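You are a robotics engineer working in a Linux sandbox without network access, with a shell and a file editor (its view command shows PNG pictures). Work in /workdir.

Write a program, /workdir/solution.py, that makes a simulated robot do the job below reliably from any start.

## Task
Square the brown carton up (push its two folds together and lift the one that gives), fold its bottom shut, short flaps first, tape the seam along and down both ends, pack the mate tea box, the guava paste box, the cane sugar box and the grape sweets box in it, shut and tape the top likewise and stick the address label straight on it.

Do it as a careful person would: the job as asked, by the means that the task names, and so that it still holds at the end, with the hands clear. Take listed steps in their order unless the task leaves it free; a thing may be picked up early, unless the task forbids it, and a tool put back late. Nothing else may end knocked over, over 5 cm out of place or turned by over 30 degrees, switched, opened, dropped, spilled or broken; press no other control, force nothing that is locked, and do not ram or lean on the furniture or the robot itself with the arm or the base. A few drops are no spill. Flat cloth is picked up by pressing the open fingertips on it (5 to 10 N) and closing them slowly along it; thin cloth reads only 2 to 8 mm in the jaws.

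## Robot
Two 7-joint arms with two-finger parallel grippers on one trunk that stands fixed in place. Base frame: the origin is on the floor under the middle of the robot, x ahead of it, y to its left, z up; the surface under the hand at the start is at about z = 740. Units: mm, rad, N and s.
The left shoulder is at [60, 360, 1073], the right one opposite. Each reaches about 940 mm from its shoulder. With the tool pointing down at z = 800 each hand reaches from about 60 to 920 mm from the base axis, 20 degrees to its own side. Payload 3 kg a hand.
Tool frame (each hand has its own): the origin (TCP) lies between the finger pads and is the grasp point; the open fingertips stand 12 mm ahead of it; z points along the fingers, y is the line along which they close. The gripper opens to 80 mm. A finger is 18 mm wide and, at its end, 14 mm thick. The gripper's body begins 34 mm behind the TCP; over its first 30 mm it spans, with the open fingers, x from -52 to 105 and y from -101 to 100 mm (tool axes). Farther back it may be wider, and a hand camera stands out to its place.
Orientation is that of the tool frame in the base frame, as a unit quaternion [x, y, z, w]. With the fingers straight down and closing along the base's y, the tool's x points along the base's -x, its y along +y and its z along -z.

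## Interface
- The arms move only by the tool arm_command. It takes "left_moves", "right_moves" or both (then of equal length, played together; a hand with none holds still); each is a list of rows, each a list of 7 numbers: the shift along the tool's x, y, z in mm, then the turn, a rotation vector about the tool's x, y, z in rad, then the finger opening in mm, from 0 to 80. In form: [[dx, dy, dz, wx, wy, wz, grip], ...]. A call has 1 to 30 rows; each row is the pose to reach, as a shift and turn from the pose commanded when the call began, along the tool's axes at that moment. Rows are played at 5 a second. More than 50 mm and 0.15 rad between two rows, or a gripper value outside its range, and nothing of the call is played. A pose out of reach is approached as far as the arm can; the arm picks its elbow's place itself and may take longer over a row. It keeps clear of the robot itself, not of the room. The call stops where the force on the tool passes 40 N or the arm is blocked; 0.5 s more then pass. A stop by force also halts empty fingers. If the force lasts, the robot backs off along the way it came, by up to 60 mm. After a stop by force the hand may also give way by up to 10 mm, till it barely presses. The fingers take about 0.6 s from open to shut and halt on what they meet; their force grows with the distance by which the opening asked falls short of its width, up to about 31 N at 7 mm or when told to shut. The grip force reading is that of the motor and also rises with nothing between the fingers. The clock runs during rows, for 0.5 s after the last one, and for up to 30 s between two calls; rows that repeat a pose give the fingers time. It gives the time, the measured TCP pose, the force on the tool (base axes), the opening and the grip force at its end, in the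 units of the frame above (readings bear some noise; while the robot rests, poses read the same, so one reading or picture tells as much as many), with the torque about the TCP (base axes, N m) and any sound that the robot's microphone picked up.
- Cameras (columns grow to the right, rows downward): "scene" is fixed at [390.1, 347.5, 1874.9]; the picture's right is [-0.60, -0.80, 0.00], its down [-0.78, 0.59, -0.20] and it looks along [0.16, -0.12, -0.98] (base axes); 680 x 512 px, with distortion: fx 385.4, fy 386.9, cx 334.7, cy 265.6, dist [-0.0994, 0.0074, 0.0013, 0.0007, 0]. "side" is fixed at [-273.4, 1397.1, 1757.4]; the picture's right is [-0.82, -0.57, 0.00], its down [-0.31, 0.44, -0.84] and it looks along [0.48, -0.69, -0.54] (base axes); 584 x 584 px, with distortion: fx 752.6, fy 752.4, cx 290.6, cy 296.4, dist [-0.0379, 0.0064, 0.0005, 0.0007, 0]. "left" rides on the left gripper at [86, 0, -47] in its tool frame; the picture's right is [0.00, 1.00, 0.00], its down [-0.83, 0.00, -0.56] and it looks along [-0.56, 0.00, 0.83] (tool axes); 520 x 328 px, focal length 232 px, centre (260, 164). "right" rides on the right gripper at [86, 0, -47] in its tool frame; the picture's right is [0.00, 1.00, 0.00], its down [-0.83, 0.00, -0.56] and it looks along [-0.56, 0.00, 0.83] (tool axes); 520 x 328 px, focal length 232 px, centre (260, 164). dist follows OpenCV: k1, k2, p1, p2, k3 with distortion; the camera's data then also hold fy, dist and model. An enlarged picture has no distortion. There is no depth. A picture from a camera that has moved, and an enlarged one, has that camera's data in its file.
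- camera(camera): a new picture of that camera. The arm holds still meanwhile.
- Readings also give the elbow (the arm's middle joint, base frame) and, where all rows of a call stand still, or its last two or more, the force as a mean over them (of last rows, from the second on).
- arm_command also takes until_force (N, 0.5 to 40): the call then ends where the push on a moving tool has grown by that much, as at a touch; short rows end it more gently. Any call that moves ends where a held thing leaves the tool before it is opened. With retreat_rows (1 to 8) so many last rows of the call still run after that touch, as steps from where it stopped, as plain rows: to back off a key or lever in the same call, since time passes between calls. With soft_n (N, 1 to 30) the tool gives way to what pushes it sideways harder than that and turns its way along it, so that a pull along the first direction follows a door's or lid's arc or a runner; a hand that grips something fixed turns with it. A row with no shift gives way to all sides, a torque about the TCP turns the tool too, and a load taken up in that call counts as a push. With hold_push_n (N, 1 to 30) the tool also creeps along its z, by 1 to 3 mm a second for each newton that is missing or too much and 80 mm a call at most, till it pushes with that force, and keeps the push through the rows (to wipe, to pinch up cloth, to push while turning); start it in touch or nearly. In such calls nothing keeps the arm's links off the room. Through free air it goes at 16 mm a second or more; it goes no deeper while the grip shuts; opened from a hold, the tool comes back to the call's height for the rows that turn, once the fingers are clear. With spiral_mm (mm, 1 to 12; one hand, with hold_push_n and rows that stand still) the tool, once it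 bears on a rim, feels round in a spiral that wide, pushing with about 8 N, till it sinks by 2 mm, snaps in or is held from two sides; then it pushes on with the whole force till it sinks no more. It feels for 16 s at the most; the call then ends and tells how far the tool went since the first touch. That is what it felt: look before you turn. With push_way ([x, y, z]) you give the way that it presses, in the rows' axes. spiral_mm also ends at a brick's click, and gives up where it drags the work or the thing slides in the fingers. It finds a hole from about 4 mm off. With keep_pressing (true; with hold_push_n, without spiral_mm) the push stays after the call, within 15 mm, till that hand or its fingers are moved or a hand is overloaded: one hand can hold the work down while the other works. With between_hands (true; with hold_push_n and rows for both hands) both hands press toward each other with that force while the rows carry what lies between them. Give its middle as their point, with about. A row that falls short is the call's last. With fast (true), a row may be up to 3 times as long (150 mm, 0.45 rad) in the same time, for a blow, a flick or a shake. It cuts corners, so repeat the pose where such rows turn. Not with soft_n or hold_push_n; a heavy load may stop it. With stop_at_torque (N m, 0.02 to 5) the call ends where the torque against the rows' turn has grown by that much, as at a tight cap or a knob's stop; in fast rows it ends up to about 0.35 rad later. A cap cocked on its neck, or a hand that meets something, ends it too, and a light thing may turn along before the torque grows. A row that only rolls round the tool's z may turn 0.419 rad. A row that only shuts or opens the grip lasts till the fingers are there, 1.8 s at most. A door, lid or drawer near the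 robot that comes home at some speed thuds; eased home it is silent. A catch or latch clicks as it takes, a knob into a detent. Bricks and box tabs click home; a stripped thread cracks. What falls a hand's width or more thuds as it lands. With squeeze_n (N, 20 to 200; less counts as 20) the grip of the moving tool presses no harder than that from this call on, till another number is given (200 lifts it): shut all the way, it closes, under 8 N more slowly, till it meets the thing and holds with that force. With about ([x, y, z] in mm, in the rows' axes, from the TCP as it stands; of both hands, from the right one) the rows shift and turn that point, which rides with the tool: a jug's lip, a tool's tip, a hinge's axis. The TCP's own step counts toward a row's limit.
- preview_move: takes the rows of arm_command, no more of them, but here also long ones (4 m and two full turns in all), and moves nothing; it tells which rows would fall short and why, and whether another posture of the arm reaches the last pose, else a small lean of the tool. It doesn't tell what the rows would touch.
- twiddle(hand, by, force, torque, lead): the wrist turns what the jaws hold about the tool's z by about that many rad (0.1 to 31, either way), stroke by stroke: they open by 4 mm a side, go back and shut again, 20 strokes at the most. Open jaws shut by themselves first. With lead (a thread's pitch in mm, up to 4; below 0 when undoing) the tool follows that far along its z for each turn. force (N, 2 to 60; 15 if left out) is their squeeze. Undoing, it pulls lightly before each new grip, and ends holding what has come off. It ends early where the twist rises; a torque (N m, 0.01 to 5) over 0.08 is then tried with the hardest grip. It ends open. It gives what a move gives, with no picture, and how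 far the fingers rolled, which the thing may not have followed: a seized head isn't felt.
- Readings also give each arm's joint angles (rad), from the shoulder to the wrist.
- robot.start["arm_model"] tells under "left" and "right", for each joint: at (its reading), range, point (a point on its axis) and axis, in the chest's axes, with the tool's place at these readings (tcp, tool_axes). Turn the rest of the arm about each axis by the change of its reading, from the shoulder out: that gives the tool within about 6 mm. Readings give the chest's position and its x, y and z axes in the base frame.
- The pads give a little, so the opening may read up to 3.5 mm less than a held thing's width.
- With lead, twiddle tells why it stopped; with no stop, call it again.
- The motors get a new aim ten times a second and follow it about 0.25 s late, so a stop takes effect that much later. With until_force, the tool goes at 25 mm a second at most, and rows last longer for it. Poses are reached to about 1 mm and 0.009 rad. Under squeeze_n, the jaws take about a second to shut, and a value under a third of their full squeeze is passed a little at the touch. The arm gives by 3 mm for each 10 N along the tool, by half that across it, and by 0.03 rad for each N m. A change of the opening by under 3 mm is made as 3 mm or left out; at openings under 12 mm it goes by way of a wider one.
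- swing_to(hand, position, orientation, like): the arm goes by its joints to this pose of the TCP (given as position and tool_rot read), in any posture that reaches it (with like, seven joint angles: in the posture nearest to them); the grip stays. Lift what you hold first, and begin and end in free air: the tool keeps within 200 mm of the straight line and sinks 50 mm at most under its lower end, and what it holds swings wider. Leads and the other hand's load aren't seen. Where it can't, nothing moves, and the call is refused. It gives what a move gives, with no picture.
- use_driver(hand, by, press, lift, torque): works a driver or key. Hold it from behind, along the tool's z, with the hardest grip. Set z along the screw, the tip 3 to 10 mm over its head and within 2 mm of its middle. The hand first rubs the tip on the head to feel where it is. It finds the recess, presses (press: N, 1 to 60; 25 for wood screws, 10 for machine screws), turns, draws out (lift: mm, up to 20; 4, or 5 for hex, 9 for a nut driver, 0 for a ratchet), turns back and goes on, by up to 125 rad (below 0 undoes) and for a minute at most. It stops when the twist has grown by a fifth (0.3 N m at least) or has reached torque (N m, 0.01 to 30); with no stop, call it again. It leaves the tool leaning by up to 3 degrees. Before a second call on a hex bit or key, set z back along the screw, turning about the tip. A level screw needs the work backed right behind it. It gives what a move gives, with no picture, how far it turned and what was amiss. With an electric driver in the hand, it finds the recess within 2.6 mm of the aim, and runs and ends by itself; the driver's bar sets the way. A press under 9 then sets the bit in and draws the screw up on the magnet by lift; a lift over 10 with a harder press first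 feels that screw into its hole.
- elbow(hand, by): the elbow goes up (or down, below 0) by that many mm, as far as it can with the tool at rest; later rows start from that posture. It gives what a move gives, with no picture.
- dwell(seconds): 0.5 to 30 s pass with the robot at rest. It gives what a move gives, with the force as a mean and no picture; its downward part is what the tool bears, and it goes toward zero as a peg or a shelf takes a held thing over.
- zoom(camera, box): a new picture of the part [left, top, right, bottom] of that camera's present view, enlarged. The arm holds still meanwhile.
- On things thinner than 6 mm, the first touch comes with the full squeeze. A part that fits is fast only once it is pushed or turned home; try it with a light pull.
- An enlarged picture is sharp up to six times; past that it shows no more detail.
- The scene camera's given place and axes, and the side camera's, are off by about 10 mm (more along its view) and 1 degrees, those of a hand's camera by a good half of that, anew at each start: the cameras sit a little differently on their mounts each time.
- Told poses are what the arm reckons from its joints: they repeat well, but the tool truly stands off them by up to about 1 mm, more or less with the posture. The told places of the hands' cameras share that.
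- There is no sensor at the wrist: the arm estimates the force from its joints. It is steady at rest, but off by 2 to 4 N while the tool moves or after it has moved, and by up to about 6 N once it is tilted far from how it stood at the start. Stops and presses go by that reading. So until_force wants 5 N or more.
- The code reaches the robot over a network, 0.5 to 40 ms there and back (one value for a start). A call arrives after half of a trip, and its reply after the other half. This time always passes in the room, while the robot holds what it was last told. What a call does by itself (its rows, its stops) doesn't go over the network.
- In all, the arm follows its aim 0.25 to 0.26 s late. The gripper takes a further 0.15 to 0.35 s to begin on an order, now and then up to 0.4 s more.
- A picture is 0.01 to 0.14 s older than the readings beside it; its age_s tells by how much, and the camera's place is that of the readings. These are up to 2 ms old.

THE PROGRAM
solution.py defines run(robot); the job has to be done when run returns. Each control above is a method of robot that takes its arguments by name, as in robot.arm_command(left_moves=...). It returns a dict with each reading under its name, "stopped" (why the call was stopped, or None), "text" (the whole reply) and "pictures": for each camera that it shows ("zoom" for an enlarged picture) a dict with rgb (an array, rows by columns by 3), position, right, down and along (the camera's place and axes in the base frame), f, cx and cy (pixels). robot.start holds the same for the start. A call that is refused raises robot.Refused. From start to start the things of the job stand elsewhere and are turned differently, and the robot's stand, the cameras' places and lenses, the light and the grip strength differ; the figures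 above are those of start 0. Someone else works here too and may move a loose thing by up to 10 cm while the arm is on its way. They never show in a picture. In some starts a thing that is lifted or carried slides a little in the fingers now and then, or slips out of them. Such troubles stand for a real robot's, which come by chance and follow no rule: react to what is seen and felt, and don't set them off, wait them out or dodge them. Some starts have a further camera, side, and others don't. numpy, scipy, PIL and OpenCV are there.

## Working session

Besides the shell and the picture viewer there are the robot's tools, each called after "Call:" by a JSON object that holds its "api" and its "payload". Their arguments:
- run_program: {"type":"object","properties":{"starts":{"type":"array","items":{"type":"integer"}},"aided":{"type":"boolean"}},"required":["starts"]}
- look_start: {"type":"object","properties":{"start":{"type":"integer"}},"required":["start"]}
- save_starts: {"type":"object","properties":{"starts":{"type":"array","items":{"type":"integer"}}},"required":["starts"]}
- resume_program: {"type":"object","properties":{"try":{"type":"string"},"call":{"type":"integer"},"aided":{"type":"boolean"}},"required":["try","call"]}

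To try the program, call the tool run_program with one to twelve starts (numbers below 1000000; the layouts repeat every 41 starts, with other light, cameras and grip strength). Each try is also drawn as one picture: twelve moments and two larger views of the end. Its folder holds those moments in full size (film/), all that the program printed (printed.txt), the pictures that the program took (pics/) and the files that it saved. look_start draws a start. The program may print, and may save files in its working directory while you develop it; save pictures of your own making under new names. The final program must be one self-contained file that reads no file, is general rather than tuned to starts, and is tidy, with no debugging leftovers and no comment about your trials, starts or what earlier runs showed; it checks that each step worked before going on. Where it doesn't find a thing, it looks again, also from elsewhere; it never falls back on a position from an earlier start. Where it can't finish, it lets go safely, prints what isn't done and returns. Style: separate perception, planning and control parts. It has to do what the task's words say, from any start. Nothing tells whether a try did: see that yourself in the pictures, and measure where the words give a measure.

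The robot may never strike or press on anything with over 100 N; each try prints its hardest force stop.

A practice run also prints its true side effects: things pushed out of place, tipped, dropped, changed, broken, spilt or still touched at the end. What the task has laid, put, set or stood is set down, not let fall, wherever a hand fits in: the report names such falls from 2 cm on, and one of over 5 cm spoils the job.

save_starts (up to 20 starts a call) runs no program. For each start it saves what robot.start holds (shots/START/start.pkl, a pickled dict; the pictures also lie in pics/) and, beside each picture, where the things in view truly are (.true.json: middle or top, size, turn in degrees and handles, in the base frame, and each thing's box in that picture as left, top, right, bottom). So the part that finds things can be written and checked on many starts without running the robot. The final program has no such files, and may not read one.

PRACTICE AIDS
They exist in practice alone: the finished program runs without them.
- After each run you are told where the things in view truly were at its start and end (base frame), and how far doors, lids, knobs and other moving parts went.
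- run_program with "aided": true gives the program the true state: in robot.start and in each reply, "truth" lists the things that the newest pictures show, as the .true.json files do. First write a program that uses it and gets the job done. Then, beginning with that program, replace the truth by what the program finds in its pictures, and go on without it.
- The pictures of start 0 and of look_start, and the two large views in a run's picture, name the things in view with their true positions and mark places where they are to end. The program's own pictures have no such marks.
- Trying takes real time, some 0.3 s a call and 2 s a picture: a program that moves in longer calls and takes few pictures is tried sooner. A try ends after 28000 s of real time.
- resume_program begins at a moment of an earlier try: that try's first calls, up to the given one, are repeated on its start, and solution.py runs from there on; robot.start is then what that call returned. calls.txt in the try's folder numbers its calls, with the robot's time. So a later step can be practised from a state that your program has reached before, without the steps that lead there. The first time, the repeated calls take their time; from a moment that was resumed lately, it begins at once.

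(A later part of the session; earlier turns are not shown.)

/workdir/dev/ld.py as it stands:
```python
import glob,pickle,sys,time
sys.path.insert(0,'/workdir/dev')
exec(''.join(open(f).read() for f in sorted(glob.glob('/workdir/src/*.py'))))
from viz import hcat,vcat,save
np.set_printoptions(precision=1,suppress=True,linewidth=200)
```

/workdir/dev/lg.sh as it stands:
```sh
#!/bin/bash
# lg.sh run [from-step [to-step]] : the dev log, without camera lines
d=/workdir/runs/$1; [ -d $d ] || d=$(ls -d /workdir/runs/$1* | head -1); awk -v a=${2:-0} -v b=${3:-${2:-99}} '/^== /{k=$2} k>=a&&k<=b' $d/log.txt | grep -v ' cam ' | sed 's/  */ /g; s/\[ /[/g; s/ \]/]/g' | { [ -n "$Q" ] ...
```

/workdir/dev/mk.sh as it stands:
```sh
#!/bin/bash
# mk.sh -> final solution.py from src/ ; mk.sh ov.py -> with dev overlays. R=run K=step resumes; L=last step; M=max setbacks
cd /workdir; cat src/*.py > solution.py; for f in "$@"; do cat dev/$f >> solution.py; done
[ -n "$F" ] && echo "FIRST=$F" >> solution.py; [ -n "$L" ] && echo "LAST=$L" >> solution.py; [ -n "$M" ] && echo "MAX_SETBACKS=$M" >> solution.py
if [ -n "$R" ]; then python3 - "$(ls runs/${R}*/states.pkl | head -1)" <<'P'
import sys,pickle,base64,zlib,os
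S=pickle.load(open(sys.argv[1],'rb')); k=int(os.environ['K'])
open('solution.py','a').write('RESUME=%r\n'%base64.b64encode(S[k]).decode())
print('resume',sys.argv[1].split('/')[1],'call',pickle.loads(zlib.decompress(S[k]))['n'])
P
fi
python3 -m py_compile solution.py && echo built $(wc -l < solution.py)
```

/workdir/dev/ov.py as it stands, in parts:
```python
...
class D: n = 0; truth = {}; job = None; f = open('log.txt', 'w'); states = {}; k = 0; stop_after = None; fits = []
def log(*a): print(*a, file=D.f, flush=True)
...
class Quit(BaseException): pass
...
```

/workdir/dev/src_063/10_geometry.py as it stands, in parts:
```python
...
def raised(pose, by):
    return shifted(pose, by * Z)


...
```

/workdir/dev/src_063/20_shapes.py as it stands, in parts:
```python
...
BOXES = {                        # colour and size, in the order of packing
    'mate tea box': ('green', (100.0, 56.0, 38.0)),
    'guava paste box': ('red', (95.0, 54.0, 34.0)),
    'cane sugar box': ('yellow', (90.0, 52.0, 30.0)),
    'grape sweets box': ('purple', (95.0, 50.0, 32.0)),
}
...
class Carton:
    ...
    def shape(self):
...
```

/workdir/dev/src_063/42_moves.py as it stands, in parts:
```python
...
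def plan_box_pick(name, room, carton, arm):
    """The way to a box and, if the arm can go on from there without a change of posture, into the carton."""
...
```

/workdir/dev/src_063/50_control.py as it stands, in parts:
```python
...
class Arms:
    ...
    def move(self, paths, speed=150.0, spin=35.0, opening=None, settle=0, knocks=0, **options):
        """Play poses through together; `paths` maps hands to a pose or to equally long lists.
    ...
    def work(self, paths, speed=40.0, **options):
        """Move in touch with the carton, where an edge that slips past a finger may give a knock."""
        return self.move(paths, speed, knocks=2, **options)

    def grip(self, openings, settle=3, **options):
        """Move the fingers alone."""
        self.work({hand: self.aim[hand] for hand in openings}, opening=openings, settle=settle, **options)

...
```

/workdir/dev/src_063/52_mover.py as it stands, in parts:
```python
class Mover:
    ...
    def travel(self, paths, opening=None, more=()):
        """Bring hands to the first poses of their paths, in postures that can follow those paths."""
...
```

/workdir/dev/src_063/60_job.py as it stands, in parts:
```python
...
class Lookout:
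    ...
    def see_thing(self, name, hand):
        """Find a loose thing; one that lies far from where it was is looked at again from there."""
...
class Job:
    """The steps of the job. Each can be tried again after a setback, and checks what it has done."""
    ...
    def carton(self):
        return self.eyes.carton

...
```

```bash
cd /workdir; Q=1 W=330 dev/lg.sh 063_start13/ 10 10 | sed 's/| C\[.*rb=9[0-9]//' | cut -c1-210 | head -42; echo; Q=1 W=400 dev/lg.sh 063_start26/ 14 14 | sed 's/| C\[.*rt=9[0-9]//' | cut -c1-210 | sed -n '22,52p'
```

```text
== 10 packing the guava paste box (after call 256)
 sync left [-0.1 -1.8 -0.9] 0.3
#258 422s look_from/travel L[502 447 1130] F[1. -1. -0.4] w80 q[0.6 -0.4 -0.7 2.3 -0.4 1.2 -1.5]  
 locate other [485. 345.5 170.4] score 0.62 sup 0.92/125 guava paste box err[1. 0.5] -0.6
 sync left [2.3 1.3 -0.3] 0.3
#260 425s swing/swing swing_to L[491 344 1130] F[0.2 0.9 -1.1] w80 q[1.4 -1.4 -1. 2.5 -1.3 1.4 -2.4]  
#261 426s take_box/travel L[491 344 1130] F[0. 1.1 -1.3] w80 q[1.4 -1.4 -1. 2.5 -1.3 1.4 -2.4]  
#262 429s take_box/travel L[491 344 826] F[1.1 0.5 -1.] w80 q[1.4 -1.4 -1.8 2.7 -2.1 1. -2.2]  
 locate other [483.2 343. 171.6] score 0.00 sup 0.87/370 guava paste box err[-0.8 -2.] 0.6
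#264 432s pack/take_box L[491 344 771] F[-1.5 -0.9 0.8] w80  
#265 435s take_box/grip L[491 344 771] F[-1. 1.7 0.6] w52  
#266 436s pack/take_box L[491 344 816] F[-0.1 0.7 -3.8] w52  
#268 441s put_in/bring L[567 438 1168] F[1.1 0.4 -3.5] w52 q[1.5 -0.9 -1.1 2.1 -1.2 1.6 -0.9]  
#269 444s put_in/bring L[559 -10 1013] F[0.5 -0.3 -2.3] w52 q[2.9 -1.1 -1.8 1.4 -0.6 1.7 1.]  
#270 446s pack/put_in L[558 -10 923] F[-0.4 -1. -2.5] w52  
#271 451s put_in/reach_down L[560 -2 807] F[0.9 -0.3 -1.6] w52  left hand out of reach, approached as far as the arm can: row 25 (row 25: joint 1, 2 at its end (1 is at the shoulder); short by 5.0 mm and 0.017 
#272 452s on_setback/retreat L[560 -1 802] F[1.1 0.1 -1.3] w52  left hand out of reach, approached as far as the arm can: row 2 (row 2: joint 1 at its end (1 is at the shoulder); short by 5.0 mm and 0.017 rad)
 SETBACK the left hand fell short of its aim
#273 454s _run_module_as_main/stand_back L[560 -1 842] F[0.1 -0.4 -2.7] w52  
#274 456s stand_back/rise L[535 17 1130] F[0.1 -0.9 -1.8] w52  left hand out of reach, approached as far as the arm can: row 7 (row 7: joint 1 at its end (1 is at the shoulder); short by 6.0 mm and 0.0 rad)
#275 457s _run_module_as_main/stand_back R[558 -371 1170] F[-0.8 1.6 -1.3] w80  
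#276 458s travel/rise L[536 18 1136] F[0.6 -0.1 -3.5] w52  
 sync left [1.5 1.4 -0.3] 0.2
#277 464s swing/swing swing_to L[491 345 1130] F[-0.9 -0.9 -2.6] w52 q[1.4 -1.4 -1. 2.5 -1.3 1.4 -2.4]  
#278 466s put_box_back/travel L[491 345 796] F[-0.7 0. -2.7] w52 q[1.4 -1.4 -1.9 2.6 -2.2 1. -2.2]  
#279 468s empty_hands/put_box_back L[491 344 771] F[-0.7 0.7 1.5] w52  
#280 470s put_box_back/grip L[491 345 770] F[0.4 0.7 0.2] w80  
#281 472s travel/rise L[491 344 1130] F[0.5 0.1 -1.] w80 R[558 -371 1169] F[-1.1 2.2 1.] w80  
#284 476s look_from/travel L[557 179 1130] F[-0.4 1.1 -1.2] w80 q[1.9 -0.5 -1.3 2. -0.6 1.4 -0.8] R[556 -201 1130] F[-1.1 0.5 1.8] w80 q[0.4 -0.1 -0.1 2. -0.1 1.2 -1.2]  
 carton [576.5 -11.2 -1.6] skew -0.2 [-48.7 -54.7 0.4 4.2] sup 0.80/1093 moved [-0.2 -0.6 0.1] err[0.3 -0.7 0.3] 0.4 
== 10 packing the guava paste box (after call 286)
#287 REFUSED swing_to it found no way there; nothing moved
#288 478s travel/swing R[521 -501 1129] F[0.2 2.3 0.2] w80 q[0.1 -0.3 -0.4 2.2 -0.2 1.2 -1.7]  
#289 481s swing/swing swing_to L[575 -74 1130] F[1.1 -1. -0.3] w80 q[0.7 0.6 0.1 1.1 -0.3 1.7 -0.8]  
#291 482s look_from/travel L[575 -73 1130] F[0.9 0.9 -0.1] w80 q[0.7 0.6 0.1 1.1 -0.3 1.7 -0.8] R[557 -371 1129] F[-0.2 0.7 0.3] w80 q[0.2 -0.2 -0.2 2.1 -0.1 1.2 -1.5]  
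 inside guava paste box {'green': '0.023', 'red': '0.007', 'yellow': '0.251', 'purple': '0.000'} [('mate', [-9, -70, 766], -2, 0), ('guav', [-103, 356, 757], -7, 0)]
 shows False
#295 485s look_from/travel L[500 446 1130] F[1.1 0.3 -0.5] w80 q[0.2 -0.4 -0.4 2.3 -0.2 1.2 -1.6]  
 locate other [485.3 348.1 170.4] score 0.63 sup 0.89/122 guava paste box err[1.3 0.1] -0.6
#297 492s swing/swing swing_to L[491 347 1130] F[0.2 0.2 -1.] w80 q[-1.6 -1.6 0.9 2.5 1.5 1.8 2.1]  
#298 493s take_box/travel L[491 347 1130] F[0.3 0. -0.6] w80 q[-1.6 -1.6 0.9 2.5 1.5 1.8 2.1]  
#299 495s take_box/travel L[491 347 826] F[1. -0.1 -0.8] w80 q[-1.4 -1.3 1.8 2.7 2.1 1.1 1.8]  

 angle right end 32 of [32.]
#440 727s catches/roll R[670 -201 951] F[-0.2 3.7 -5.7] w22  GUN droop -0 dx -1 dz -0 f44
#441 729s catches/roll R[669 -187 952] F[-1.2 -4.6 -4.5] w22  GUN droop -1 dx -1 dz -0 f44 heard: rip
#442 732s catches/roll R[669 -184 987] F[-1.1 -3.9 -8.4] w22  GUN droop -1 dx -1 dz 0 f44 heard: rip
#443 733s catches/roll R[669 -194 989] F[-1.8 4.3 -7.7] w22  GUN droop -0 dx -1 dz 0 f44
#444 738s lay_tape/roll R[663 -99 1054] F[-1.3 3.2 -8.1] w22  GUN droop -1 dx -0 dz 0 f43
#445 740s lay_tape/roll R[662 -85 1052] F[-0.9 0. -0.2] w22  GUN droop -1 dx -0 dz 0 f44 heard: rip
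#446 742s lay_tape/roll R[660 -38 1048] F[-2.2 -0.2 6.] w22  GUN droop -0 dx -1 dz 0 f44 heard: rip
#447 744s lay_tape/release_carton L[652 116 942] F[-0.9 1.1 -0.3] w72  GUN droop -1 dx -1 dz 0 f44
#448 746s travel/rise L[652 117 1139] F[-0.7 1.7 -0.1] w72  GUN droop -1 dx -1 dz 0 f44
#450 750s park/travel L[440 570 1138] F[-0.6 1.1 -0.3] w72 q[-0.9 -0.4 0.4 2.3 0.2 1.2 -2.2]  GUN droop -1 dx -0 dz 0 f44
#451 754s lay_tape/roll R[652 81 1055] F[-4.2 2.1 7.9] w22  GUN droop -1 dx -1 dz -0 f44 heard: rip, rip, rip
#452 758s lay_tape/roll R[646 187 1052] F[-0.4 0.9 7.1] w22  GUN droop -1 dx -1 dz 0 f44 heard: rip, rip
#453 762s lay_tape/roll R[639 280 1008] F[-2.5 2.6 -1.4] w22  GUN droop -1 dx -0 dz 0 f44
#454 766s lay_tape/roll R[635 344 945] F[-2.2 3. -7.] w22  GUN droop -1 dx -0 dz 0 f44
 angle left end -75 of [-75.]
#455 768s lay_tape/roll R[634 343 928] F[-0.4 3.7 -6.4] w22  GUN droop -1 dx -1 dz -0 f44
#457 771s hold_carton/travel L[657 52 1137] F[-1.3 2.1 0.6] w72 q[-0.2 0.5 1. 1.4 -0.4 1.4 -0.8]  GUN droop -1 dx -1 dz -0 f44
#458 774s hold_carton/travel L[656 53 937] F[-0.2 0.1 1.] w72 q[-0.2 0.7 0.9 1.7 -0.6 1. -0.7]  GUN droop -1 dx -1 dz -0 f45
#459 776s lay_tape/hold_carton L[656 53 878] F[-0.8 0.3 -0.2] w72  GUN droop -1 dx -1 dz -0 f44
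#460 777s lay_tape/hold_carton L[657 53 876] F[-4.3 4. 10.2] w72  GUN droop -1 dx -1 dz 0 f44
 MOVED mate tea box [657.0, -22.0, 766.0] [657.0, -27.0, 766.0] 2.0
#461 779s lay_tape/roll R[632 334 930] F[-0.7 15.9 -5.4] w22  GUN droop -1 dx -1 dz -0 f44 heard: rip
#462 781s lay_tape/roll R[633 334 897] F[-2.4 13.5 -4.3] w22  GUN droop -1 dx -1 dz -0 f44 heard: rip
#463 782s lay_tape/roll R[635 337 901] F[-1.5 4.1 -8.4] w22  GUN droop -1 dx -0 dz -1 f44 right hand out of reach, approached as far as the arm can: row 3 (row 3: joint 2 at its end (1 is at the shoulder); shor
#464 784s lay_tape/release_carton L[656 53 942] F[-0.4 0.8 0.3] w72  GUN droop -1 dx -1 dz -0 f44
#465 786s travel/rise L[656 53 1138] F[-0.5 0.3 0.6] w72  GUN droop -1 dx -1 dz -0 f44
#467 789s park/travel L[440 570 1138] F[0.2 1.4 0.2] w72 q[-1. -0.4 0.4 2.3 0.2 1.2 -2.2]  GUN droop -1 dx -1 dz -0 f44
#468 796s lay_tape/roll R[651 81 1113] F[-1.1 5. -6.2] w22  GUN droop -1 dx -1 dz 0 f44 heard: snap
#469 798s travel/rise R[651 82 1160] F[-0.9 3.6 -6.3] w22  GUN droop -1 dx -1 dz 0 f44
 sync right [-1. -0.3 1.5] 0.8
```

```bash
cd /workdir; for r in 2 27 13; do echo "=== $r"; W=330 dev/lg.sh 063_start$r/ 1 1 | grep -E "push_folds|SETBACK|carton \[|on_setback|part" | sed 's/ w30//g; s/square.push_folds//; s/(the readings.*//' | cut -c1-200; done
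```

```text
=== 2
 carton [572.9 -19.7 20.6] skew -88.0 [0 0 0 0] sup 0.83/1571 moved [-0.4 0.3 0.2] err[0.5 0.5 -0.2] 0.6 | C[546 50 742] y-70 t0 w2 
 carton [571.4 -18.7 20.7] skew -88.0 [0 0 0 0] sup 0.48/519 moved [-1.5 1. 0.1] err[-1. 1.4 -0.2] 0.7 | C[546 50 742] y-70 t0 w2 
#33 31s  L[469 156 754] F[-1. -1.6 -0.5] R[610 -219 755] F[-2. -0.2 -0.6] | C[546 50 742] y-70 t0 w2 stopped in row 9 (left hand): the force on the tool passed its limit at 40 N 
#34 33s on_setback/part L[456 189 754] F[-0.6 -1.1 -0.4] R[622 -251 755] F[-0.9 -0.5 -1.7] | C[546 50 742] y-70 t0 w2 
 SETBACK stopped in row 9 (left hand): the force on the tool passed its limit at 40 N 
 carton [573.3 -19.8 20.6] skew -88.0 [0 0 0 0] sup 0.78/1466 moved [0.4 -0.1 -0.] err[0.9 0.4 -0.2] 0.6 | C[546 50 742] y-70 t0 w2 
 carton [572.9 -20.1 20.8] skew -88.0 [0 0 0 0] sup 0.81/1552 moved [-0.3 -0.3 0.2] err[0.3 0. -0.2] 0.8 | C[546 50 742] y-70 t0 w2 
 carton [572.3 -19.9 20.8] skew -88.0 [0 0 0 0] sup 0.62/679 moved [-0.6 0.2 -0.] err[-0.3 0.2 -0.2] 0.8 | C[546 50 742] y-70 t0 w2 
#55 51s  L[502 168 754] F[0.4 -1.4 1.5] R[643 -207 754] F[-2.2 0.1 0.8] | C[546 50 742] y-70 t0 w2 stopped in row 9 (left hand): the force on the tool passed its limit at 40 N 
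#56 52s on_setback/part L[490 200 753] F[-1.4 -0.9 1.2] R[655 -239 754] F[-2.7 0. 1.3] | C[546 50 742] y-70 t0 w2 
 SETBACK stopped in row 9 (left hand): the force on the tool passed its limit at 40 N 
 carton [573.2 -19.6 20.6] skew -88.0 [0 0 0 0] sup 0.83/1583 moved [0.3 0.4 -0.2] err[0.9 0.5 -0.2] 0.6 | C[546 50 742] y-70 t0 w2 
 carton [572.8 -20. 20.9] skew -88.0 [0 0 0 0] sup 0.82/1572 moved [-0.4 -0.4 0.3] err[0.1 -0. -0.2] 0.9 | C[546 50 742] y-70 t0 w2 
 carton [572.4 -20. 20.5] skew -88.0 [0 0 0 0] sup 0.57/619 moved [-0.4 0.1 -0.4] err[0.2 0.2 -0.2] 0.5 | C[546 50 742] y-70 t0 w2 
#77 70s  L[502 167 753] F[-0.2 -0.8 2.8] R[644 -207 754] F[-2.7 1. 1.] | C[546 50 742] y-70 t0 w2 
#78 71s  L[504 161 753] F[-5.6 12.4 7.1] R[642 -201 754] F[2.6 -9. 0.8] | C[546 50 742] y-70 t0 w2 
#79 72s  L[505 160 753] F[-10.1 21.2 8.9] R[642 -201 754] F[5.9 -19.4 1.1] | C[546 49 742] y-70 t0 w2 
#80 73s  L[505 160 753] F[-12.9 28.7 12.1] R[642 -201 754] F[8.4 -26.6 0.9] | C[546 49 742] y-70 t0 w2 
#81 74s  L[505 160 753] F[-12.8 30.7 10.] R[642 -201 765] F[8.7 -28.1 0.7] | C[546 49 742] y-70 t0 w6 
#82 75s  L[505 160 753] F[-10.8 24.4 8.3] w31 R[642 -199 780] F[8.2 -24.2 1.7] | C[547 49 742] y-70 t0 w12 
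#83 76s  L[504 160 754] F[-9.6 18.9 -1.6] w31 R[640 -196 793] F[7.9 -21.3 3.3] w29 | C[546 48 742] y-70 t0 w17 
#84 77s  L[504 160 768] F[-8.2 16.7 0.3] w31 R[639 -191 807] F[5.6 -18.2 3.2] | C[546 48 750] y-69 t4 w28 
#85 79s  L[506 155 799] F[-5.6 9.8 2.8] w31 R[636 -184 824] F[2.7 -12.2 3.8] | C[547 45 765] y-69 t12 w44 
#86 80s  L[509 147 828] F[-6.3 9.3 2.] w31 R[633 -174 840] F[0.1 -13.5 5.4] | C[549 41 780] y-69 t21 w60 
#87 82s  L[512 138 849] F[-5.9 8.8 6.] w31 R[626 -157 857] F[1.9 -9.3 6.1] | C[551 35 791] y-70 t27 w77 
#88 83s  L[518 125 868] F[-3.3 1.7 -0.5] w31 R[619 -138 870] F[-0.7 -5.1 0.9] | C[555 27 800] y-70 t32 w94 
#89 85s  L[522 114 882] F[-0.2 0. -0.8] R[610 -115 881] F[0. -1.4 -1.1] | C[557 19 809] y-70 t37 w110 
#90 86s  L[525 107 890] F[-1.3 -1.4 -0.5] R[604 -99 887] F[0.8 -0.9 -0.1] | C[559 15 814] y-70 t40 w120 
#91 87s  L[527 102 894] F[-0.6 -0.1 -0.6] R[597 -81 892] F[-0.4 -0.5 -1.] | C[561 13 816] y-69 t43 w130 
#92 88s  L[528 101 899] F[-4.7 10.4 0.6] R[593 -71 894] F[3.6 -12.5 -1.] | C[561 14 818] y-69 t45 w135 
#93 94s push_folds/wait dwell L[528 101 899] F[-4.4 10.4 0.3] R[593 -72 893] F[3.5 -12.6 -0.7] | C[561 14 818] y-69 t45 w135 
#94 100s  L[497 180 808] F[0.4 -3.6 0.6] R[615 -127 887] F[-1.8 -1.4 -1.5] | C[557 23 742] y-69 t0 w89 
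 carton [558.7 22.2 21.3] skew -1.2 [0.7 -0.8 1.2 1.2] sup 0.89/1266 moved [8. -15.6 0.4] err[1.1 0.7 -0.2] 0.3 | C[557 23 742] y-69 t0 w89 
=== 27
 carton [659.3 125.3 103.2] skew -88.0 [0 0 0 0] sup 0.96/1239 moved [-0.5 0.8 -0.2] err[0.3 0.2 -0.2] 0.2 | C[586 108 742] y13 t0 w2 
 carton [660.4 124. 103.3] skew -88.0 [0 0 0 0] sup 1.00/225 moved [1.1 -1.3 0.1] err[1.5 -1.2 -0.2] 0.3 | C[586 108 742] y13 t0 w2 
 carton [614. 124.7 102.9] skew -88.0 [0 0 0 0] sup 0.97/1221 moved [4.7 -0.7 -0.3] err[0.9 -0.1 -0.2] -0.1 | C[540 108 742] y13 t0 w2 
 carton [612.1 124.5 102.9] skew -88.0 [0 0 0 0] sup 0.91/985 moved [-1.8 -0.2 -0.] err[-1. -0.2 -0.2] -0.1 | C[540 108 742] y13 t0 w2 
#42 45s  L[801 203 756] F[1.3 0.5 -0.1] R[410 114 753] F[-1.6 1.3 0.8] | C[540 108 742] y13 t0 w2 stopped in row 9 (right hand): the force on the tool passed its limit at 40 N 
#43 47s on_setback/part L[834 212 755] F[-2.4 -0.2 1.5] R[376 106 753] F[-1.4 0.6 0.7] | C[540 108 742] y13 t0 w2 
 SETBACK stopped in row 9 (right hand): the force on the tool passed its limit at 40 N 
 carton [614. 124.9 102.9] skew -88.0 [0 0 0 0] sup 0.96/1272 moved [0.1 0.3 -0.] err[1. 0.2 -0.2] -0.1 | C[540 108 742] y13 t0 w2 
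 carton [613.9 125. 102.9] skew -88.0 [0 0 0 0] sup 0.94/1216 moved [-0.2 0. 0.] err[0.8 0.2 -0.2] -0.1 | C[540 108 742] y13 t0 w2 
 carton [612.2 124.5 103.] skew -88.0 [0 0 0 0] sup 0.76/826 moved [-1.6 -0.5 0.1] err[-0.8 -0.3 -0.2] -0.0 | C[540 108 742] y13 t0 w2 
#64 67s  L[801 204 753] F[0.4 0.1 0.7] R[410 114 753] F[-1.4 0.9 1.6] | C[540 108 742] y13 t0 w2 
#65 68s  L[794 205 755] F[14.8 2.6 -2.4] R[416 117 753] F[-15.2 -2.5 7.2] | C[541 109 742] y13 t0 w2 
#66 69s  L[793 206 759] F[28.3 6.1 -1.5] R[417 117 753] F[-28.8 -8.2 12.1] | C[541 109 742] y13 t0 w4 
#67 70s  L[793 206 760] F[32.1 6.7 -0.6] R[417 117 753] F[-31.4 -9.3 13.] | C[541 109 742] y13 t0 w4 
#68 71s  L[792 206 769] F[26.5 5.9 -1.2] R[417 118 753] F[-30.7 -8.5 10.7] | C[541 110 742] y13 t0 w8 
#69 72s  L[789 205 785] F[27.4 5.8 1.9] R[417 118 753] F[-27. -7.2 9.2] | C[541 110 742] y13 t0 w14 
#70 74s  L[786 203 797] F[22.4 3.4 1.9] R[416 117 753] F[-24.2 -5.5 1.9] | C[541 109 742] y13 t0 w19 
#71 75s  L[782 202 810] F[19.1 4.1 3.2] R[417 116 767] F[-17.3 -4.1 0.8] | C[542 108 749] y13 t4 w29 
#72 76s  L[774 200 826] F[14. 3.4 3.4] R[422 118 798] F[-13.3 -2.3 2.] | C[545 109 765] y13 t12 w45 
#73 78s  L[764 197 842] F[13.6 2.6 4.7] R[430 120 828] F[-15.7 -1.8 6.8] | C[550 110 780] y13 t21 w61 
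#74 79s  L[748 193 859] F[10.6 3.8 4.4] R[440 122 850] F[-15.1 -2. 7.7] | C[555 111 791] y13 t27 w77 
#75 80s  L[729 188 869] F[6.3 0.1 0.6] R[454 125 868] F[-6. -0.5 2.7] | C[565 113 801] y13 t33 w94 
#76 82s  L[706 182 880] F[3.9 -1.7 -0.7] R[466 127 881] F[-4.1 1.3 -2.1] | C[573 115 808] y14 t37 w110 
#77 83s  L[689 179 886] F[2.1 0.5 -2.2] R[474 129 889] F[-3.2 2.4 0.3] | C[578 117 813] y14 t40 w120 
#78 85s  L[670 174 891] F[2.6 -0.1 -1.5] R[478 130 894] F[-2.4 1. -0.1] | C[579 116 816] y13 t43 w130 
#79 86s  L[658 173 894] F[13.7 2.7 -1.] R[479 132 900] F[-17.6 -0.2 2.2] | C[577 117 819] y13 t45 w135 
#80 91s push_folds/wait dwell L[658 173 894] F[14. 2.9 -1.2] R[479 132 900] F[-19.2 -1.1 3.6] | C[577 117 819] y13 t45 w135 
#81 97s  L[718 185 888] F[-1.1 0.3 -0.9] R[398 112 809] F[-1.2 0.4 -0.2] | C[565 113 742] y13 t0 w87 
 carton [569.6 112.4 102.6] skew -3.4 [1.4 6.9 5.2 2.3] sup 0.88/1218 moved [23.9 -32.9 -0.3] err[0.2 -1.6 -0.2] -0.4 | C[565 113 742] y13 t0 w87 
=== 13
 carton [561.5 -57.2 20.8] skew -88.0 [0 0 0 0] sup 0.94/1745 moved [-0.2 0.2 -0.2] err[0.8 -1.1 -0.2] -0.2 | C[534 14 742] y-69 t0 w2 
 carton [560.9 -56.7 20.9] skew -88.0 [0 0 0 0] sup 0.80/886 moved [-0.6 0.5 0.1] err[0.1 -0.7 -0.2] -0.1 | C[534 14 742] y-69 t0 w2 
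#28 28s  L[490 130 754] F[-0.7 1.6 3.] R[633 -244 754] F[-0.8 1.4 1.1] | C[534 14 742] y-69 t0 w2 
#29 28s  L[491 127 753] F[0.6 0.9 0.6] R[631 -239 754] F[-0.5 1.5 0.2] | C[534 14 742] y-69 t0 w2 stopped in row 3 (left hand): the force on the tool passed its limit at 40 N 
#30 30s  L[494 124 754] F[-3.9 11.6 4.3] R[630 -238 753] F[2.8 -8.1 1.4] | C[535 13 742] y-69 t0 w2 
#31 31s  L[494 124 754] F[-10. 22.1 8.7] R[630 -239 753] F[6.5 -18.4 1.5] | C[535 12 742] y-69 t0 w2 
#32 32s  L[494 123 754] F[-12.6 31.7 11.] R[630 -239 753] F[9.4 -26.2 1.1] | C[535 12 742] y-69 t0 w2 
#33 34s  L[494 123 754] F[-12.6 31.5 11.3] R[629 -238 764] F[10.9 -28.5 1.3] | C[535 12 742] y-69 t0 w6 
#34 35s  L[494 123 754] F[-11.3 26.7 7.] R[629 -236 780] F[7.8 -25.2 2.3] | C[535 12 742] y-69 t0 w12 
#35 36s  L[494 123 754] F[-6.9 22. -1.8] R[628 -232 793] F[7.1 -20.4 2.7] | C[535 12 742] y-69 t0 w18 
#36 37s  L[494 123 768] F[-6.7 17.4 -1.3] R[626 -228 807] F[7.5 -15.6 5.4] | C[535 11 750] y-69 t4 w29 
#37 38s  L[496 119 799] F[-5.2 14.9 2.1] R[623 -220 824] F[5.5 -12.8 4.8] | C[536 9 765] y-69 t12 w45 
#38 40s  L[499 110 830] F[-6.4 14.6 3.6] R[620 -210 840] F[2.9 -12.3 7.8] | C[538 4 781] y-69 t21 w61 
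#39 41s  L[502 100 850] F[-5.9 12.8 4.1] R[613 -193 856] F[2.6 -6.9 5.5] | C[540 -2 791] y-69 t27 w78 
#40 43s  L[507 87 868] F[-2.3 6.4 2.] R[606 -174 869] F[0.1 -3.5 2.4] | C[543 -12 801] y-69 t33 w95 
#41 44s  L[511 75 882] F[-1.1 1.8 0.6] R[597 -152 881] F[-0.3 -2. -1.4] | C[546 -19 809] y-69 t37 w111 
#42 45s  L[514 68 890] F[-0.9 2.4 -0.7] R[591 -136 887] F[0. -0.9 -1.3] | C[547 -24 814] y-69 t40 w121 
#43 47s  L[516 64 895] F[-1.3 1.7 0.6] R[584 -117 891] F[0. -0.6 0.8] | C[548 -26 816] y-69 t43 w132 
#44 48s  L[517 64 899] F[-6.2 16.8 1.2] R[581 -109 894] F[4.8 -15.8 0.2] | C[549 -23 819] y-69 t45 w135 
#45 53s push_folds/wait dwell L[517 64 899] F[-5.9 16.7 0.8] R[581 -109 894] F[5.1 -15.8 0.] | C[549 -23 819] y-69 t45 w135 
#46 59s  L[486 141 809] F[0.1 0.2 -0.5] R[602 -164 887] F[-0.6 2.8 1.] | C[545 -15 742] y-69 t0 w89 
 carton [544.9 -16.4 20.7] skew -1.0 [2.3 -0.5 0.4 -0.6] sup 0.89/1277 moved [5.5 -17.1 -0.1] err[-0.5 -0.2 -0.2] -0.3 | C[545 -15 742] y-69 t0 w89 
```

```bash
cd /workdir; cat > dev/e1.py <<'E'

def pack(job, name):
    arms, size = job.arms, BOXES[name][1]
    job.eyes.see_thing(name, 'left')
    path = plan_box_pick(name, job.room, job.carton, job.mover.models['left'])
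    job.mover.travel({'left': path}, {'left': 80}, job.carton.shape())
    arms.move({'left': path[1]}, settle=1, until_force=15)
    def g(w, **k):
        arms.grip({'left': w}, settle=3, **k); r = arms.readings
        log('   grip', w, k, 'width', r['left_grip_width'], 'force', r['left_grip_force'], [l for l in r['text'].splitlines() if 'heard' in l or 'grip' in l][-2:], D.truth[name]['centre'])
    for w in (60, 56, 53, 50, 47): g(w, squeeze_n=20)
    arms.work({'left': raised(path[1], 20)}); g(47); arms.work({'left': path[1]}, speed=15)
    for w in (44, 0, 54, 0, 54, 0, 58, 0, 64, 0, 70, 0, 80, 0, 80, 0): g(w, squeeze_n=20)
    raise Quit()
Job.pack = pack
E
R=063_start6 K=12 dev/mk.sh ov.py e1.py
```

```text
resume 063_start6 call 352
built 2251
```

Call:
{"api": "resume_program", "payload": {"try": "063_start6", "call": 352, "aided": true}}

```text
start 6: the program ran to its end; ended at 622 s after 31 calls; force stops 0; side effects: parcel sweets broken; parcel sweets is still touched; mate tea box was let fall 3 cm into its place; picture: runs/065_start6/film.png
truly, at the start (base frame, mm): brown carton middle [681.0, 109.0, 742.0], turned -80.0 degrees; mate tea box middle [640.0, 297.0, 759.0], turned 6.0 degrees; brown carton inside top [628.0, 99.0, 818.0], turned -80.0 degrees; guava paste box middle [625.0, 382.0, 757.0], turned -13.0 degrees; cane sugar box middle [903.0, 257.0, 755.0], turned 90.0 degrees; grape sweets box middle [775.0, 323.0, 756.0], turned 1.0 degrees; address label middle [610.0, -445.0, 815.0], turned -93.0 degrees; brown carton back bottom flap middle [611.0, -56.0, 751.0], turned to 0.0 degrees (shut 90.0, open 0.0); red tape gun middle [730.0, -246.0, 769.0], turned 2.0 degrees; brown carton back wall middle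 [708.0, -38.0, 751.0], turned to 178.0 degrees (shut 90.0, open 0.0); brown carton back top flap middle [806.0, -20.0, 751.0], turned to 0.0 degrees (shut 90.0, open 0.0); brown carton left bottom flap middle [582.0, 126.0, 748.0], turned to 0.0 degrees (shut 90.0, open 0.0); label feeder middle [636.0, -446.0, 777.0], turned -93.0 degrees; brown carton front bottom flap middle [584.0, 91.0, 742.0], turned to 0.0 degrees (shut 90.0, open 0.0); brown carton left wall middle [675.0, 144.0, 748.0], turned to 2.0 degrees (shut 90.0, open 0.0); table football ball middle [631.0, 518.0, 763.0], turned 177.0 degrees
truly, at the end (base frame, mm): brown carton middle [712.0, 9.0, 802.0], turned -90.0 degrees; mate tea box middle [629.0, -73.0, 766.0], turned 0.0 degrees; brown carton inside top [635.0, 10.0, 748.0], turned -90.0 degrees; guava paste box middle [623.0, 9.0, 761.0], turned -178.0 degrees; cane sugar box middle [620.0, 8.0, 793.0], turned -2.0 degrees; grape sweets box middle [775.0, 324.0, 756.0], turned 1.0 degrees; address label middle [610.0, -445.0, 815.0], turned -93.0 degrees; table football ball middle [631.0, 518.0, 763.0], turned 177.0 degrees; small wooden dish middle [635.0, 523.0, 754.0], turned -97.0 degrees; brown carton left wall middle [636.0, 120.0, 802.0], turned to 89.1 degrees (shut 90.0, open 0.0); brown carton left top flap middle [636.0, 121.0, 897.0], turned to -0.7 degrees (shut 90.0, open 0.0); brown carton left bottom flap middle [636.0, 82.0, 746.0], turned to 89.9 degrees (shut 90.0, open 0.0); brown carton front bottom flap middle [674.0, 9.0, 742.0], turned to 90.2 degrees (shut 90.0, open 0.0); brown carton front top flap middle [743.0, 9.0, 886.0], turned to -53.7 degrees (shut 90.0, open 0.0); brown carton right top flap middle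 [634.0, -104.0, 897.0], turned to -1.4 degrees (shut 90.0, open 0.0); label feeder middle [636.0, -446.0, 777.0], turned -93.0 degrees
truly, parts that move: brown carton back bottom flap turns from 90 (shut) to 0 (open) degrees: 0 at the start, 0 to 90.3 on the way, 90.2 at the end; brown carton back wall turns from 90 (shut) to 0 (open) degrees: 178 at the start, 90.8 to 178 on the way, 90.8 at the end; brown carton back top flap turns from 90 (shut) to 0 (open) degrees: 0 at the start, -53.8 to 0 on the way, -53.7 at the end; brown carton left bottom flap turns from 90 (shut) to 0 (open) degrees: 0 at the start, 0 to 90 on the way, 89.9 at the end; brown carton front bottom flap turns from 90 (shut) to 0 (open) degrees: 0 at the start, 0 to 90.3 on the way, 90.2 at the end; brown carton left wall turns from 90 (shut) to 0 (open) degrees: 2 at the start, 2 to 89.2 on the way, 89.1 at the end; brown carton right top flap turns from 90 (shut) to 0 (open) degrees: -0 at the start, -1.4 to -0 on the way, -1.4 at the end; brown carton left top flap turns from 90 (shut) to 0 (open) degrees: 0 at the start, -0.7 to 0 on the way, -0.7 at the end
```

```bash
cd /workdir; grep -E "^   grip|locate" runs/065_start6/log.txt | cut -c1-250
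```

```text
   locate other [775.5 325.2   1.1] score 0.54 sup 0.72/97 grape sweets box err[0.5 2.2] 0.1
   grip 60 {'squeeze_n': 20} width 59.4 force 0.1 ['right_grip_width: 79.7', 'right_grip_force: 0.1'] [775.0, 323.0, 756.0]
   grip 56 {'squeeze_n': 20} width 55.6 force 0.0 ['right_grip_width: 79.7', 'right_grip_force: 0.1'] [775.0, 323.0, 756.0]
   grip 53 {'squeeze_n': 20} width 52.4 force 0.0 ['right_grip_width: 79.7', 'right_grip_force: 0.0'] [775.0, 323.0, 756.0]
   grip 50 {'squeeze_n': 20} width 49.7 force 0.9 ['right_grip_width: 79.7', 'right_grip_force: 0.0'] [775.0, 324.0, 756.0]
   grip 47 {'squeeze_n': 20} width 48.6 force 7.2 ['right_grip_width: 79.7', 'right_grip_force: 0.0'] [775.0, 324.0, 756.0]
   grip 47 {} width 48.6 force 6.8 ['right_grip_width: 79.7', 'right_grip_force: 0.0'] [775.0, 324.0, 776.0]
   grip 44 {'squeeze_n': 20} width 47.8 force 12.9 ['right_grip_width: 79.7', 'right_grip_force: 0.2'] [775.0, 324.0, 756.0]
   grip 0 {'squeeze_n': 20} width 44.0 force 16.3 ['right_grip_force: 0.0', 'heard: crack'] [775.0, 324.0, 756.0]
   grip 54 {'squeeze_n': 20} width 54.0 force 0.1 ['right_grip_width: 79.7', 'right_grip_force: 0.0'] [775.0, 324.0, 756.0]
   grip 0 {'squeeze_n': 20} width 42.9 force 17.1 ['right_grip_width: 79.7', 'right_grip_force: 0.1'] [775.0, 324.0, 756.0]
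   grip 54 {'squeeze_n': 20} width 54.0 force 0.1 ['right_grip_width: 79.7', 'right_grip_force: 0.0'] [775.0, 324.0, 756.0]
   grip 0 {'squeeze_n': 20} width 42.4 force 17.3 ['right_grip_width: 79.7', 'right_grip_force: 0.1'] [775.0, 324.0, 756.0]
   grip 58 {'squeeze_n': 20} width 58.3 force 0.0 ['right_grip_width: 79.7', 'right_grip_force: 0.1'] [775.0, 324.0, 756.0]
   grip 0 {'squeeze_n': 20} width 41.9 force 18.7 ['right_grip_width: 79.7', 'right_grip_force: 0.0'] [775.0, 324.0, 756.0]
   grip 64 {'squeeze_n': 20} width 63.7 force 0.1 ['right_grip_width: 79.7', 'right_grip_force: 0.0'] [775.0, 324.0, 756.0]
   grip 0 {'squeeze_n': 20} width 41.3 force 18.8 ['right_grip_width: 79.7', 'right_grip_force: 0.0'] [775.0, 324.0, 756.0]
   grip 70 {'squeeze_n': 20} width 70.5 force 0.1 ['right_grip_width: 79.7', 'right_grip_force: 0.1'] [775.0, 324.0, 756.0]
   grip 0 {'squeeze_n': 20} width 41.3 force 19.6 ['right_grip_width: 79.7', 'right_grip_force: 0.1'] [775.0, 324.0, 756.0]
   grip 80 {'squeeze_n': 20} width 79.9 force 0.0 ['right_grip_width: 79.7', 'right_grip_force: 0.1'] [775.0, 324.0, 756.0]
   grip 0 {'squeeze_n': 20} width 41.0 force 19.0 ['right_grip_width: 79.7', 'right_grip_force: 0.0'] [775.0, 324.0, 756.0]
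   grip 80 {'squeeze_n': 20} width 79.9 force 0.2 ['right_grip_width: 79.7', 'right_grip_force: 0.0'] [775.0, 324.0, 756.0]
   grip 0 {'squeeze_n': 20} width 40.8 force 19.4 ['right_grip_width: 79.7', 'right_grip_force: 0.1'] [775.0, 324.0, 756.0]
```

```bash
cd /workdir; cat src/30_perception.py; cat dev/t20.py | head -30
```

```text
# ======================================================================== perception

# Colours as log(red / green), log(blue / green) under white light.
COLOURS = {
    'table': (-0.21, 0.19), 'brown': (0.21, -0.28), 'red': (1.0, -0.1),
    'green': (-0.5, -0.65), 'yellow': (0.23, -1.0), 'purple': (0.39, 0.49),
}
AREA = vec((280, 1120), (-800, 820))     # the x and y limits of all that is looked at


def lookup(image, uv, outside=0.0):
    """Interpolated values of an image at pixel positions of any shape."""
    flat = uv.reshape(-1, 2).astype(np.float32)
    padded = np.resize(flat, (-(-len(flat) // 512), 512, 2))
    values = cv2.remap(image, padded, None, cv2.INTER_LINEAR, borderValue=(outside,) * 3)
    return values.reshape(-1, *image.shape[2:])[:len(flat)].reshape(uv.shape[:-1] + image.shape[2:])


def plane_points(z, cell, area=AREA):
    xs, ys = (np.arange(low, high, cell) for low, high in area)
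    return np.stack(np.broadcast_arrays(xs[:, None], ys[None], z), -1)


@dataclass
class Lens:
    """What is learnt about a hand's camera: the error of its mount and its colour cast."""
    error: np.ndarray = field(default_factory=lambda: np.zeros(6))
    cast: np.ndarray = field(default_factory=lambda: np.zeros(2))

    def correction(self):
        return frame(cv2.Rodrigues(np.radians(self.error[3:]))[0], self.error[:3])


class View:
    """One picture of a hand's camera."""

    def __init__(self, picture, tool, opening, lens):
        self.lens = lens
        self.told = frame(np.c_[picture['right'], picture['down'], picture['along']], picture['position'])
        self.focal, self.centre = picture['f'], vec(picture['cx'], picture['cy']) - 0.5
        self.rgb = np.asarray(picture['rgb'], np.float32)
        logs = np.log(cv2.GaussianBlur(self.rgb, (0, 0), 0.8) + 6)
        self.chroma = logs[..., [0, 2]] - logs[..., [1]]
        self.brightness = logs[..., 1]
        self.tints = {}
        fingers = self.silhouette(placed(tool, finger_shape(opening)))
        self.clear = 1 - cv2.dilate(fingers, np.ones((31, 31), np.uint8)).astype(np.float32)

    @property
    def pose(self):
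        return self.told @ self.lens.correction()

    def project(self, points):
        """Pixel positions; points behind the camera land far outside the picture."""
        local = carry(inverse(self.pose), points)
        uv = self.centre + self.focal * local[..., :2] / np.maximum(local[..., 2:], 1)
        return np.where(local[..., 2:] > 12, uv, -9999.0)

    def sample(self, image, points):
        return lookup(image, self.project(points))

    def silhouette(self, shape, scale=1):
        mask = np.zeros(np.multiply(self.rgb.shape[:2], scale), np.uint8)
        for prism in shape:
            uv = self.project(edge_points(prism, 9)).reshape(-1, 2)
            uv = (uv[uv[:, 0] > -9999] + 0.5) * scale - 0.5
            if len(uv) > 2:
                cv2.fillConvexPoly(mask, cv2.convexHull(np.round(uv * 8).astype(np.int32)), 1, shift=3)
        return mask

    def tint(self, colour):
        """How well each pixel matches a colour, from 0 to 1."""
        if colour not in self.tints:
            chroma = self.chroma - self.lens.cast
            if colour == 'other':
                match = 1 - self.tint('table')
            elif colour == 'white':
                level = np.median(self.brightness[self.tint('table') > 0.5]) if self.tint('table').max() > 0.5 else 4.5
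                match = np.clip((self.brightness - level) / 0.3 - 0.7, 0, 1) * (np.hypot(*chroma.T).T < 0.15)
            else:
                full = np.linalg.norm(COLOURS[colour])
                hue = unit(COLOURS[colour])
                strength, off = chroma @ hue, np.abs(chroma @ vec(-hue[1], hue[0]))
                match = (np.clip((strength - min(0.35 * full, 0.2)) / 0.09, 0, 1)
                         * np.clip((0.06 + 0.3 * strength - off) / 0.07, 0, 1))
                if colour == 'brown':
                    match *= np.clip((0.75 - strength) / 0.1, 0, 1)
            self.tints[colour] = match.astype(np.float32)
        return self.tints[colour]


def learn_colour_cast(views):
    """The table fills most of the views, and its colour is known."""
    chroma = np.concatenate([view.chroma[::4, ::4].reshape(-1, 2) for view in views])
    table = np.array(COLOURS['table'])
    for _ in range(5):
        table = np.median(chroma[np.linalg.norm(chroma - table, axis=1) < 0.17], axis=0)
    views[0].lens.cast = table - COLOURS['table']


def learn_mounts(views, lenses):
    """Find the errors of the cameras' mounts: the rays to one point must meet, from whatever pose."""
    cell = 1.25
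    points = plane_points(TABLE, cell)
    sift, matcher = cv2.SIFT_create(1200, contrastThreshold=0.02), cv2.BFMatcher()
    found = []
    for view in views:
        uv = view.project(points)
        near = np.linalg.norm(points - view.pose[:3, 3], axis=-1) < 750
        mask = cv2.erode(((lookup(view.clear, uv) > 0.99) & near).astype(np.uint8), np.ones((15, 15), np.uint8))
        keys, marks = sift.detectAndCompute(lookup(view.rgb.mean(-1), uv).astype(np.uint8), mask)
        if len(keys) > 10:
            spots = (np.array([key.pt[::-1] for key in keys]) - 0.25) * cell + AREA[:, 0]
            rays = carry(inverse(view.pose), np.c_[spots, np.full(len(keys), TABLE)])
            found.append((view, rays / np.linalg.norm(rays, axis=1)[:, None], marks))
    pairs = []
    for (a, rays_a, marks_a), (b, rays_b, marks_b) in itertools.combinations(found, 2):
        good = [m for m, n in matcher.knnMatch(marks_a, marks_b, k=2) if m.distance < 0.75 * n.distance]
        if good:
            pairs.append((a, b, rays_a[[m.queryIdx for m in good]], rays_b[[m.trainIdx for m in good]]))

    def misses(errors):
        for lens, error in zip(lenses, errors.reshape(-1, 6)):
            lens.error = error
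        poses = {view: view.pose for view in views}
        out = []
        for a, b, rays_a, rays_b in pairs:
            base = unit(poses[b][:3, 3] - poses[a][:3, 3])
            plane_a, plane_b = np.cross(base, rays_a @ poses[a][:3, :3].T), np.cross(base, rays_b @ poses[b][:3, :3].T)
            out.append(np.cross(plane_a, plane_b) @ base / np.sqrt(np.sum(plane_a ** 2 + plane_b ** 2, 1)) * a.focal)
        return np.concatenate(out + [errors / np.tile([12, 12, 12, 1.5, 1.5, 1.5], len(lenses))])

    errors = np.zeros(6 * len(lenses))
    for scale in (4, 1, 0.4) if pairs else ():
        errors = least_squares(misses, errors, loss='cauchy', f_scale=scale, max_nfev=25).x
    return int(np.sum(np.abs(misses(errors)) < 1))


def overhead(views, colour, z, cell, area=AREA):
    """For the cells of a level plane: the summed match of a colour, and how many views see the cell."""
    points = plane_points(z, cell, area)
    match, seen = np.zeros((2, *points.shape[:2]), np.float32)
    for view in views:
        uv = view.project(points)
        clear = lookup(view.clear, uv)
        match += lookup(view.tint(colour), uv) * clear
        seen += clear
    return match, seen


def search(views, colour, z, shape, yaws, area=AREA, cell=4.0):
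    """Where, and turned how, a shape's top best covers a colour: x, y, yaw and a score up to 1."""
    match, seen = overhead(views, colour, z, cell, area)
    evidence = match / np.maximum(seen, 1)
    radius = int(np.linalg.norm(outline(shape)[:, :2], axis=1).max() / cell) + 6
    best = (0, 0, 0, -1)
    for yaw in yaws:
        inside = np.zeros((2 * radius + 1,) * 2, np.uint8)
        for prism in placed(planar(0, 0, yaw), shape):
            cv2.fillConvexPoly(inside, np.round((prism[1, :, 1::-1] / cell + radius) * 8).astype(np.int32), 1, shift=3)
        rim = cv2.dilate(inside, np.ones((9, 9), np.uint8)) - inside
        score = cv2.filter2D(evidence, -1, inside / inside.sum() - 0.7 * rim / rim.sum(), borderType=cv2.BORDER_CONSTANT)
        at = np.unravel_index(score.argmax(), score.shape)
        if score[at] > best[3]:
            best = (*(area[:, 0] + cell * np.array(at)), yaw, score[at])
    return vec(*best)


def contour(view, shape, points):
    """Which of a shape's edge points lie on its silhouette, with their outward normals."""
    uv = view.project(points)
    along = np.gradient(uv, axis=1)
    length = np.linalg.norm(along, axis=-1)
    normal = along[..., ::-1] * (1, -1) / np.maximum(length, 1e-6)[..., None]
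    mask = view.silhouette(shape, 3).astype(np.float32)
    ahead, behind = (lookup(mask, (uv + d * normal + 0.5) * 3 - 0.5) for d in (0.8, -0.8))
    normal *= np.sign(behind - ahead)[..., None]
    chosen = (np.abs(behind - ahead) > 0.9) & (length > 0.7) & (length < 200)
    chosen &= np.minimum(*(lookup(view.clear, uv + d * normal) for d in (3, -3))) > 0.99
    chosen[:, [0, -1]] = False
    return chosen, uv[chosen], normal[chosen], np.minimum(length[chosen], 12)


def edge_offsets(view, colour, uv, normal, reach):
    """Along each normal: how far off the border of the colour lies, and whether there is one."""
    steps = np.arange(-reach - 3, reach + 3.25, 0.5)
    line = uv[:, None] + normal[:, None] * steps[:, None]
    rgb, match = lookup(view.rgb, line), lookup(view.tint(colour), line)
    contrast = np.linalg.norm(rgb[:, 8:-4] - rgb[:, 4:-8], axis=-1)
    border = np.clip(np.maximum(match[:, :-12], match[:, 2:-10]) - np.maximum(match[:, 12:], match[:, 11:-1]), 0, 1)
    border *= lookup(view.clear, line[:, 12:]) * lookup(view.clear, line[:, :-12])
    offsets = steps[6:-6]
    peak = np.argmax(np.minimum(contrast, 60) * border / (1 + (offsets / reach) ** 2) + contrast * border / 50, axis=1)
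    rows = np.arange(len(uv))
    window = np.abs(offsets - offsets[peak, None]) <= 1.5
    strongest = np.max(contrast * window, axis=1, keepdims=True)
    weight = window * np.maximum(contrast - 0.6 * strongest, 0) + 1e-9 * window
    return weight @ offsets / weight.sum(1), (border[rows, peak] > 0.4) & (contrast[rows, peak] > 6)


@dataclass
class Fit:
    values: np.ndarray
    support: float      # share of the visible silhouette along which the picture has an edge
    length: float       # of that part of the silhouette, in pixels


def fit(views, colour, shape_of, start, slack, reaches=(14, 10, 6, 4, 3, 2)):
    """Adjust a shape's parameters until its silhouette lies on the border of a colour in all views."""
    def points_of(values):
        return np.concatenate([edge_points(prism, 14) for prism in shape_of(values)])

    start, slack = np.array(start, float), np.array(slack, float)
    values, agreed, visible = start.copy(), 0.0, 0.0
    for reach in reaches:
        shape, points = shape_of(values), points_of(values)
        nudged = [points_of(values + 0.2 * step) for step in np.eye(len(values))]
        slopes, offsets, weights, visible = [np.zeros((0, len(values)))], [[]], [[]], 0.0
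        for view in views:
            chosen, uv, normal, length = contour(view, shape, points)
            if len(uv):
                offset, found = edge_offsets(view, colour, uv, normal, reach)
                slope = [np.sum((view.project(other[chosen]) - uv) * normal, 1) / 0.2 for other in nudged]
                slopes.append(np.transpose(slope)[found])
                offsets.append(offset[found])
                weights.append(length[found])
                visible += length.sum()
        slopes, offsets, weights = map(np.concatenate, (slopes, offsets, weights))
        step = np.zeros(len(values))
        for scale in np.geomspace(reach, 0.2 * reach + 0.1, 5):
            trust = weights / 4 / (1 + ((offsets - slopes @ step) / scale) ** 2) ** 2
            step = np.linalg.solve(slopes.T * trust @ slopes + np.diag(slack ** -2),
                                   slopes.T * trust @ offsets + (start - values) / slack ** 2)
        values += step
        agreed = weights[np.abs(offsets - slopes @ step) < 1.2].sum()
    return Fit(values, agreed / max(visible, 1), agreed)


exec(open('/workdir/dev/ld.py').read())
import zlib,json
def fits(run):
    out=[]
    for n,g,vs,t in pickle.loads(zlib.decompress(open(f'/workdir/runs/{run}/fits.pkl','rb').read())):
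        if not vs: continue
        views=[]
        for png,told,f,c,clear,lens in vs:
            v=View(dict(right=told[:3,0],down=told[:3,1],along=told[:3,2],position=told[:3,3],f=f,cx=c[0]+.5,cy=c[1]+.5,rgb=cv2.imdecode(png,1)),frame(origin=(0,0,5000)),80,Lens(**lens)); v.clear=clear.astype(np.float32); views.append(v)
        out.append((n,Carton(**g),views,t))
    return out
if __name__=='__main__':
  for run in sys.argv[1:]:
    for n,g,views,t in fits(run):
        if g.flaps!=SHUT and min(g.flaps[:2])<75 or len(views)!=2 or views[0].told[2,3]<1100: continue
        c,f=fit_carton(views,g); hue=unit(COLOURS['brown']); row=[]
        for nm,pts,vs in (('top',lambda x:grid([x],range(-100,101,10),[c.crease+2]),views),('L',lambda x:grid([x],[HALF_LONG],c.crease-np.arange(12,36,4)),views[:1]),('R',lambda x:grid([x],[-HALF_LONG],c.crease-np.arange(12,36,4)),views[1:])):
            row.append(nm+' '+' '.join('%2d'%(100*np.median([v.sample((v.chroma-v.lens.cast)@hue,carry(c.ground,pts(x))) for v in vs])) for x in (-50,-30,-20,-10,10,20,30,50)))
        print(run,n,' | '.join(row))
```

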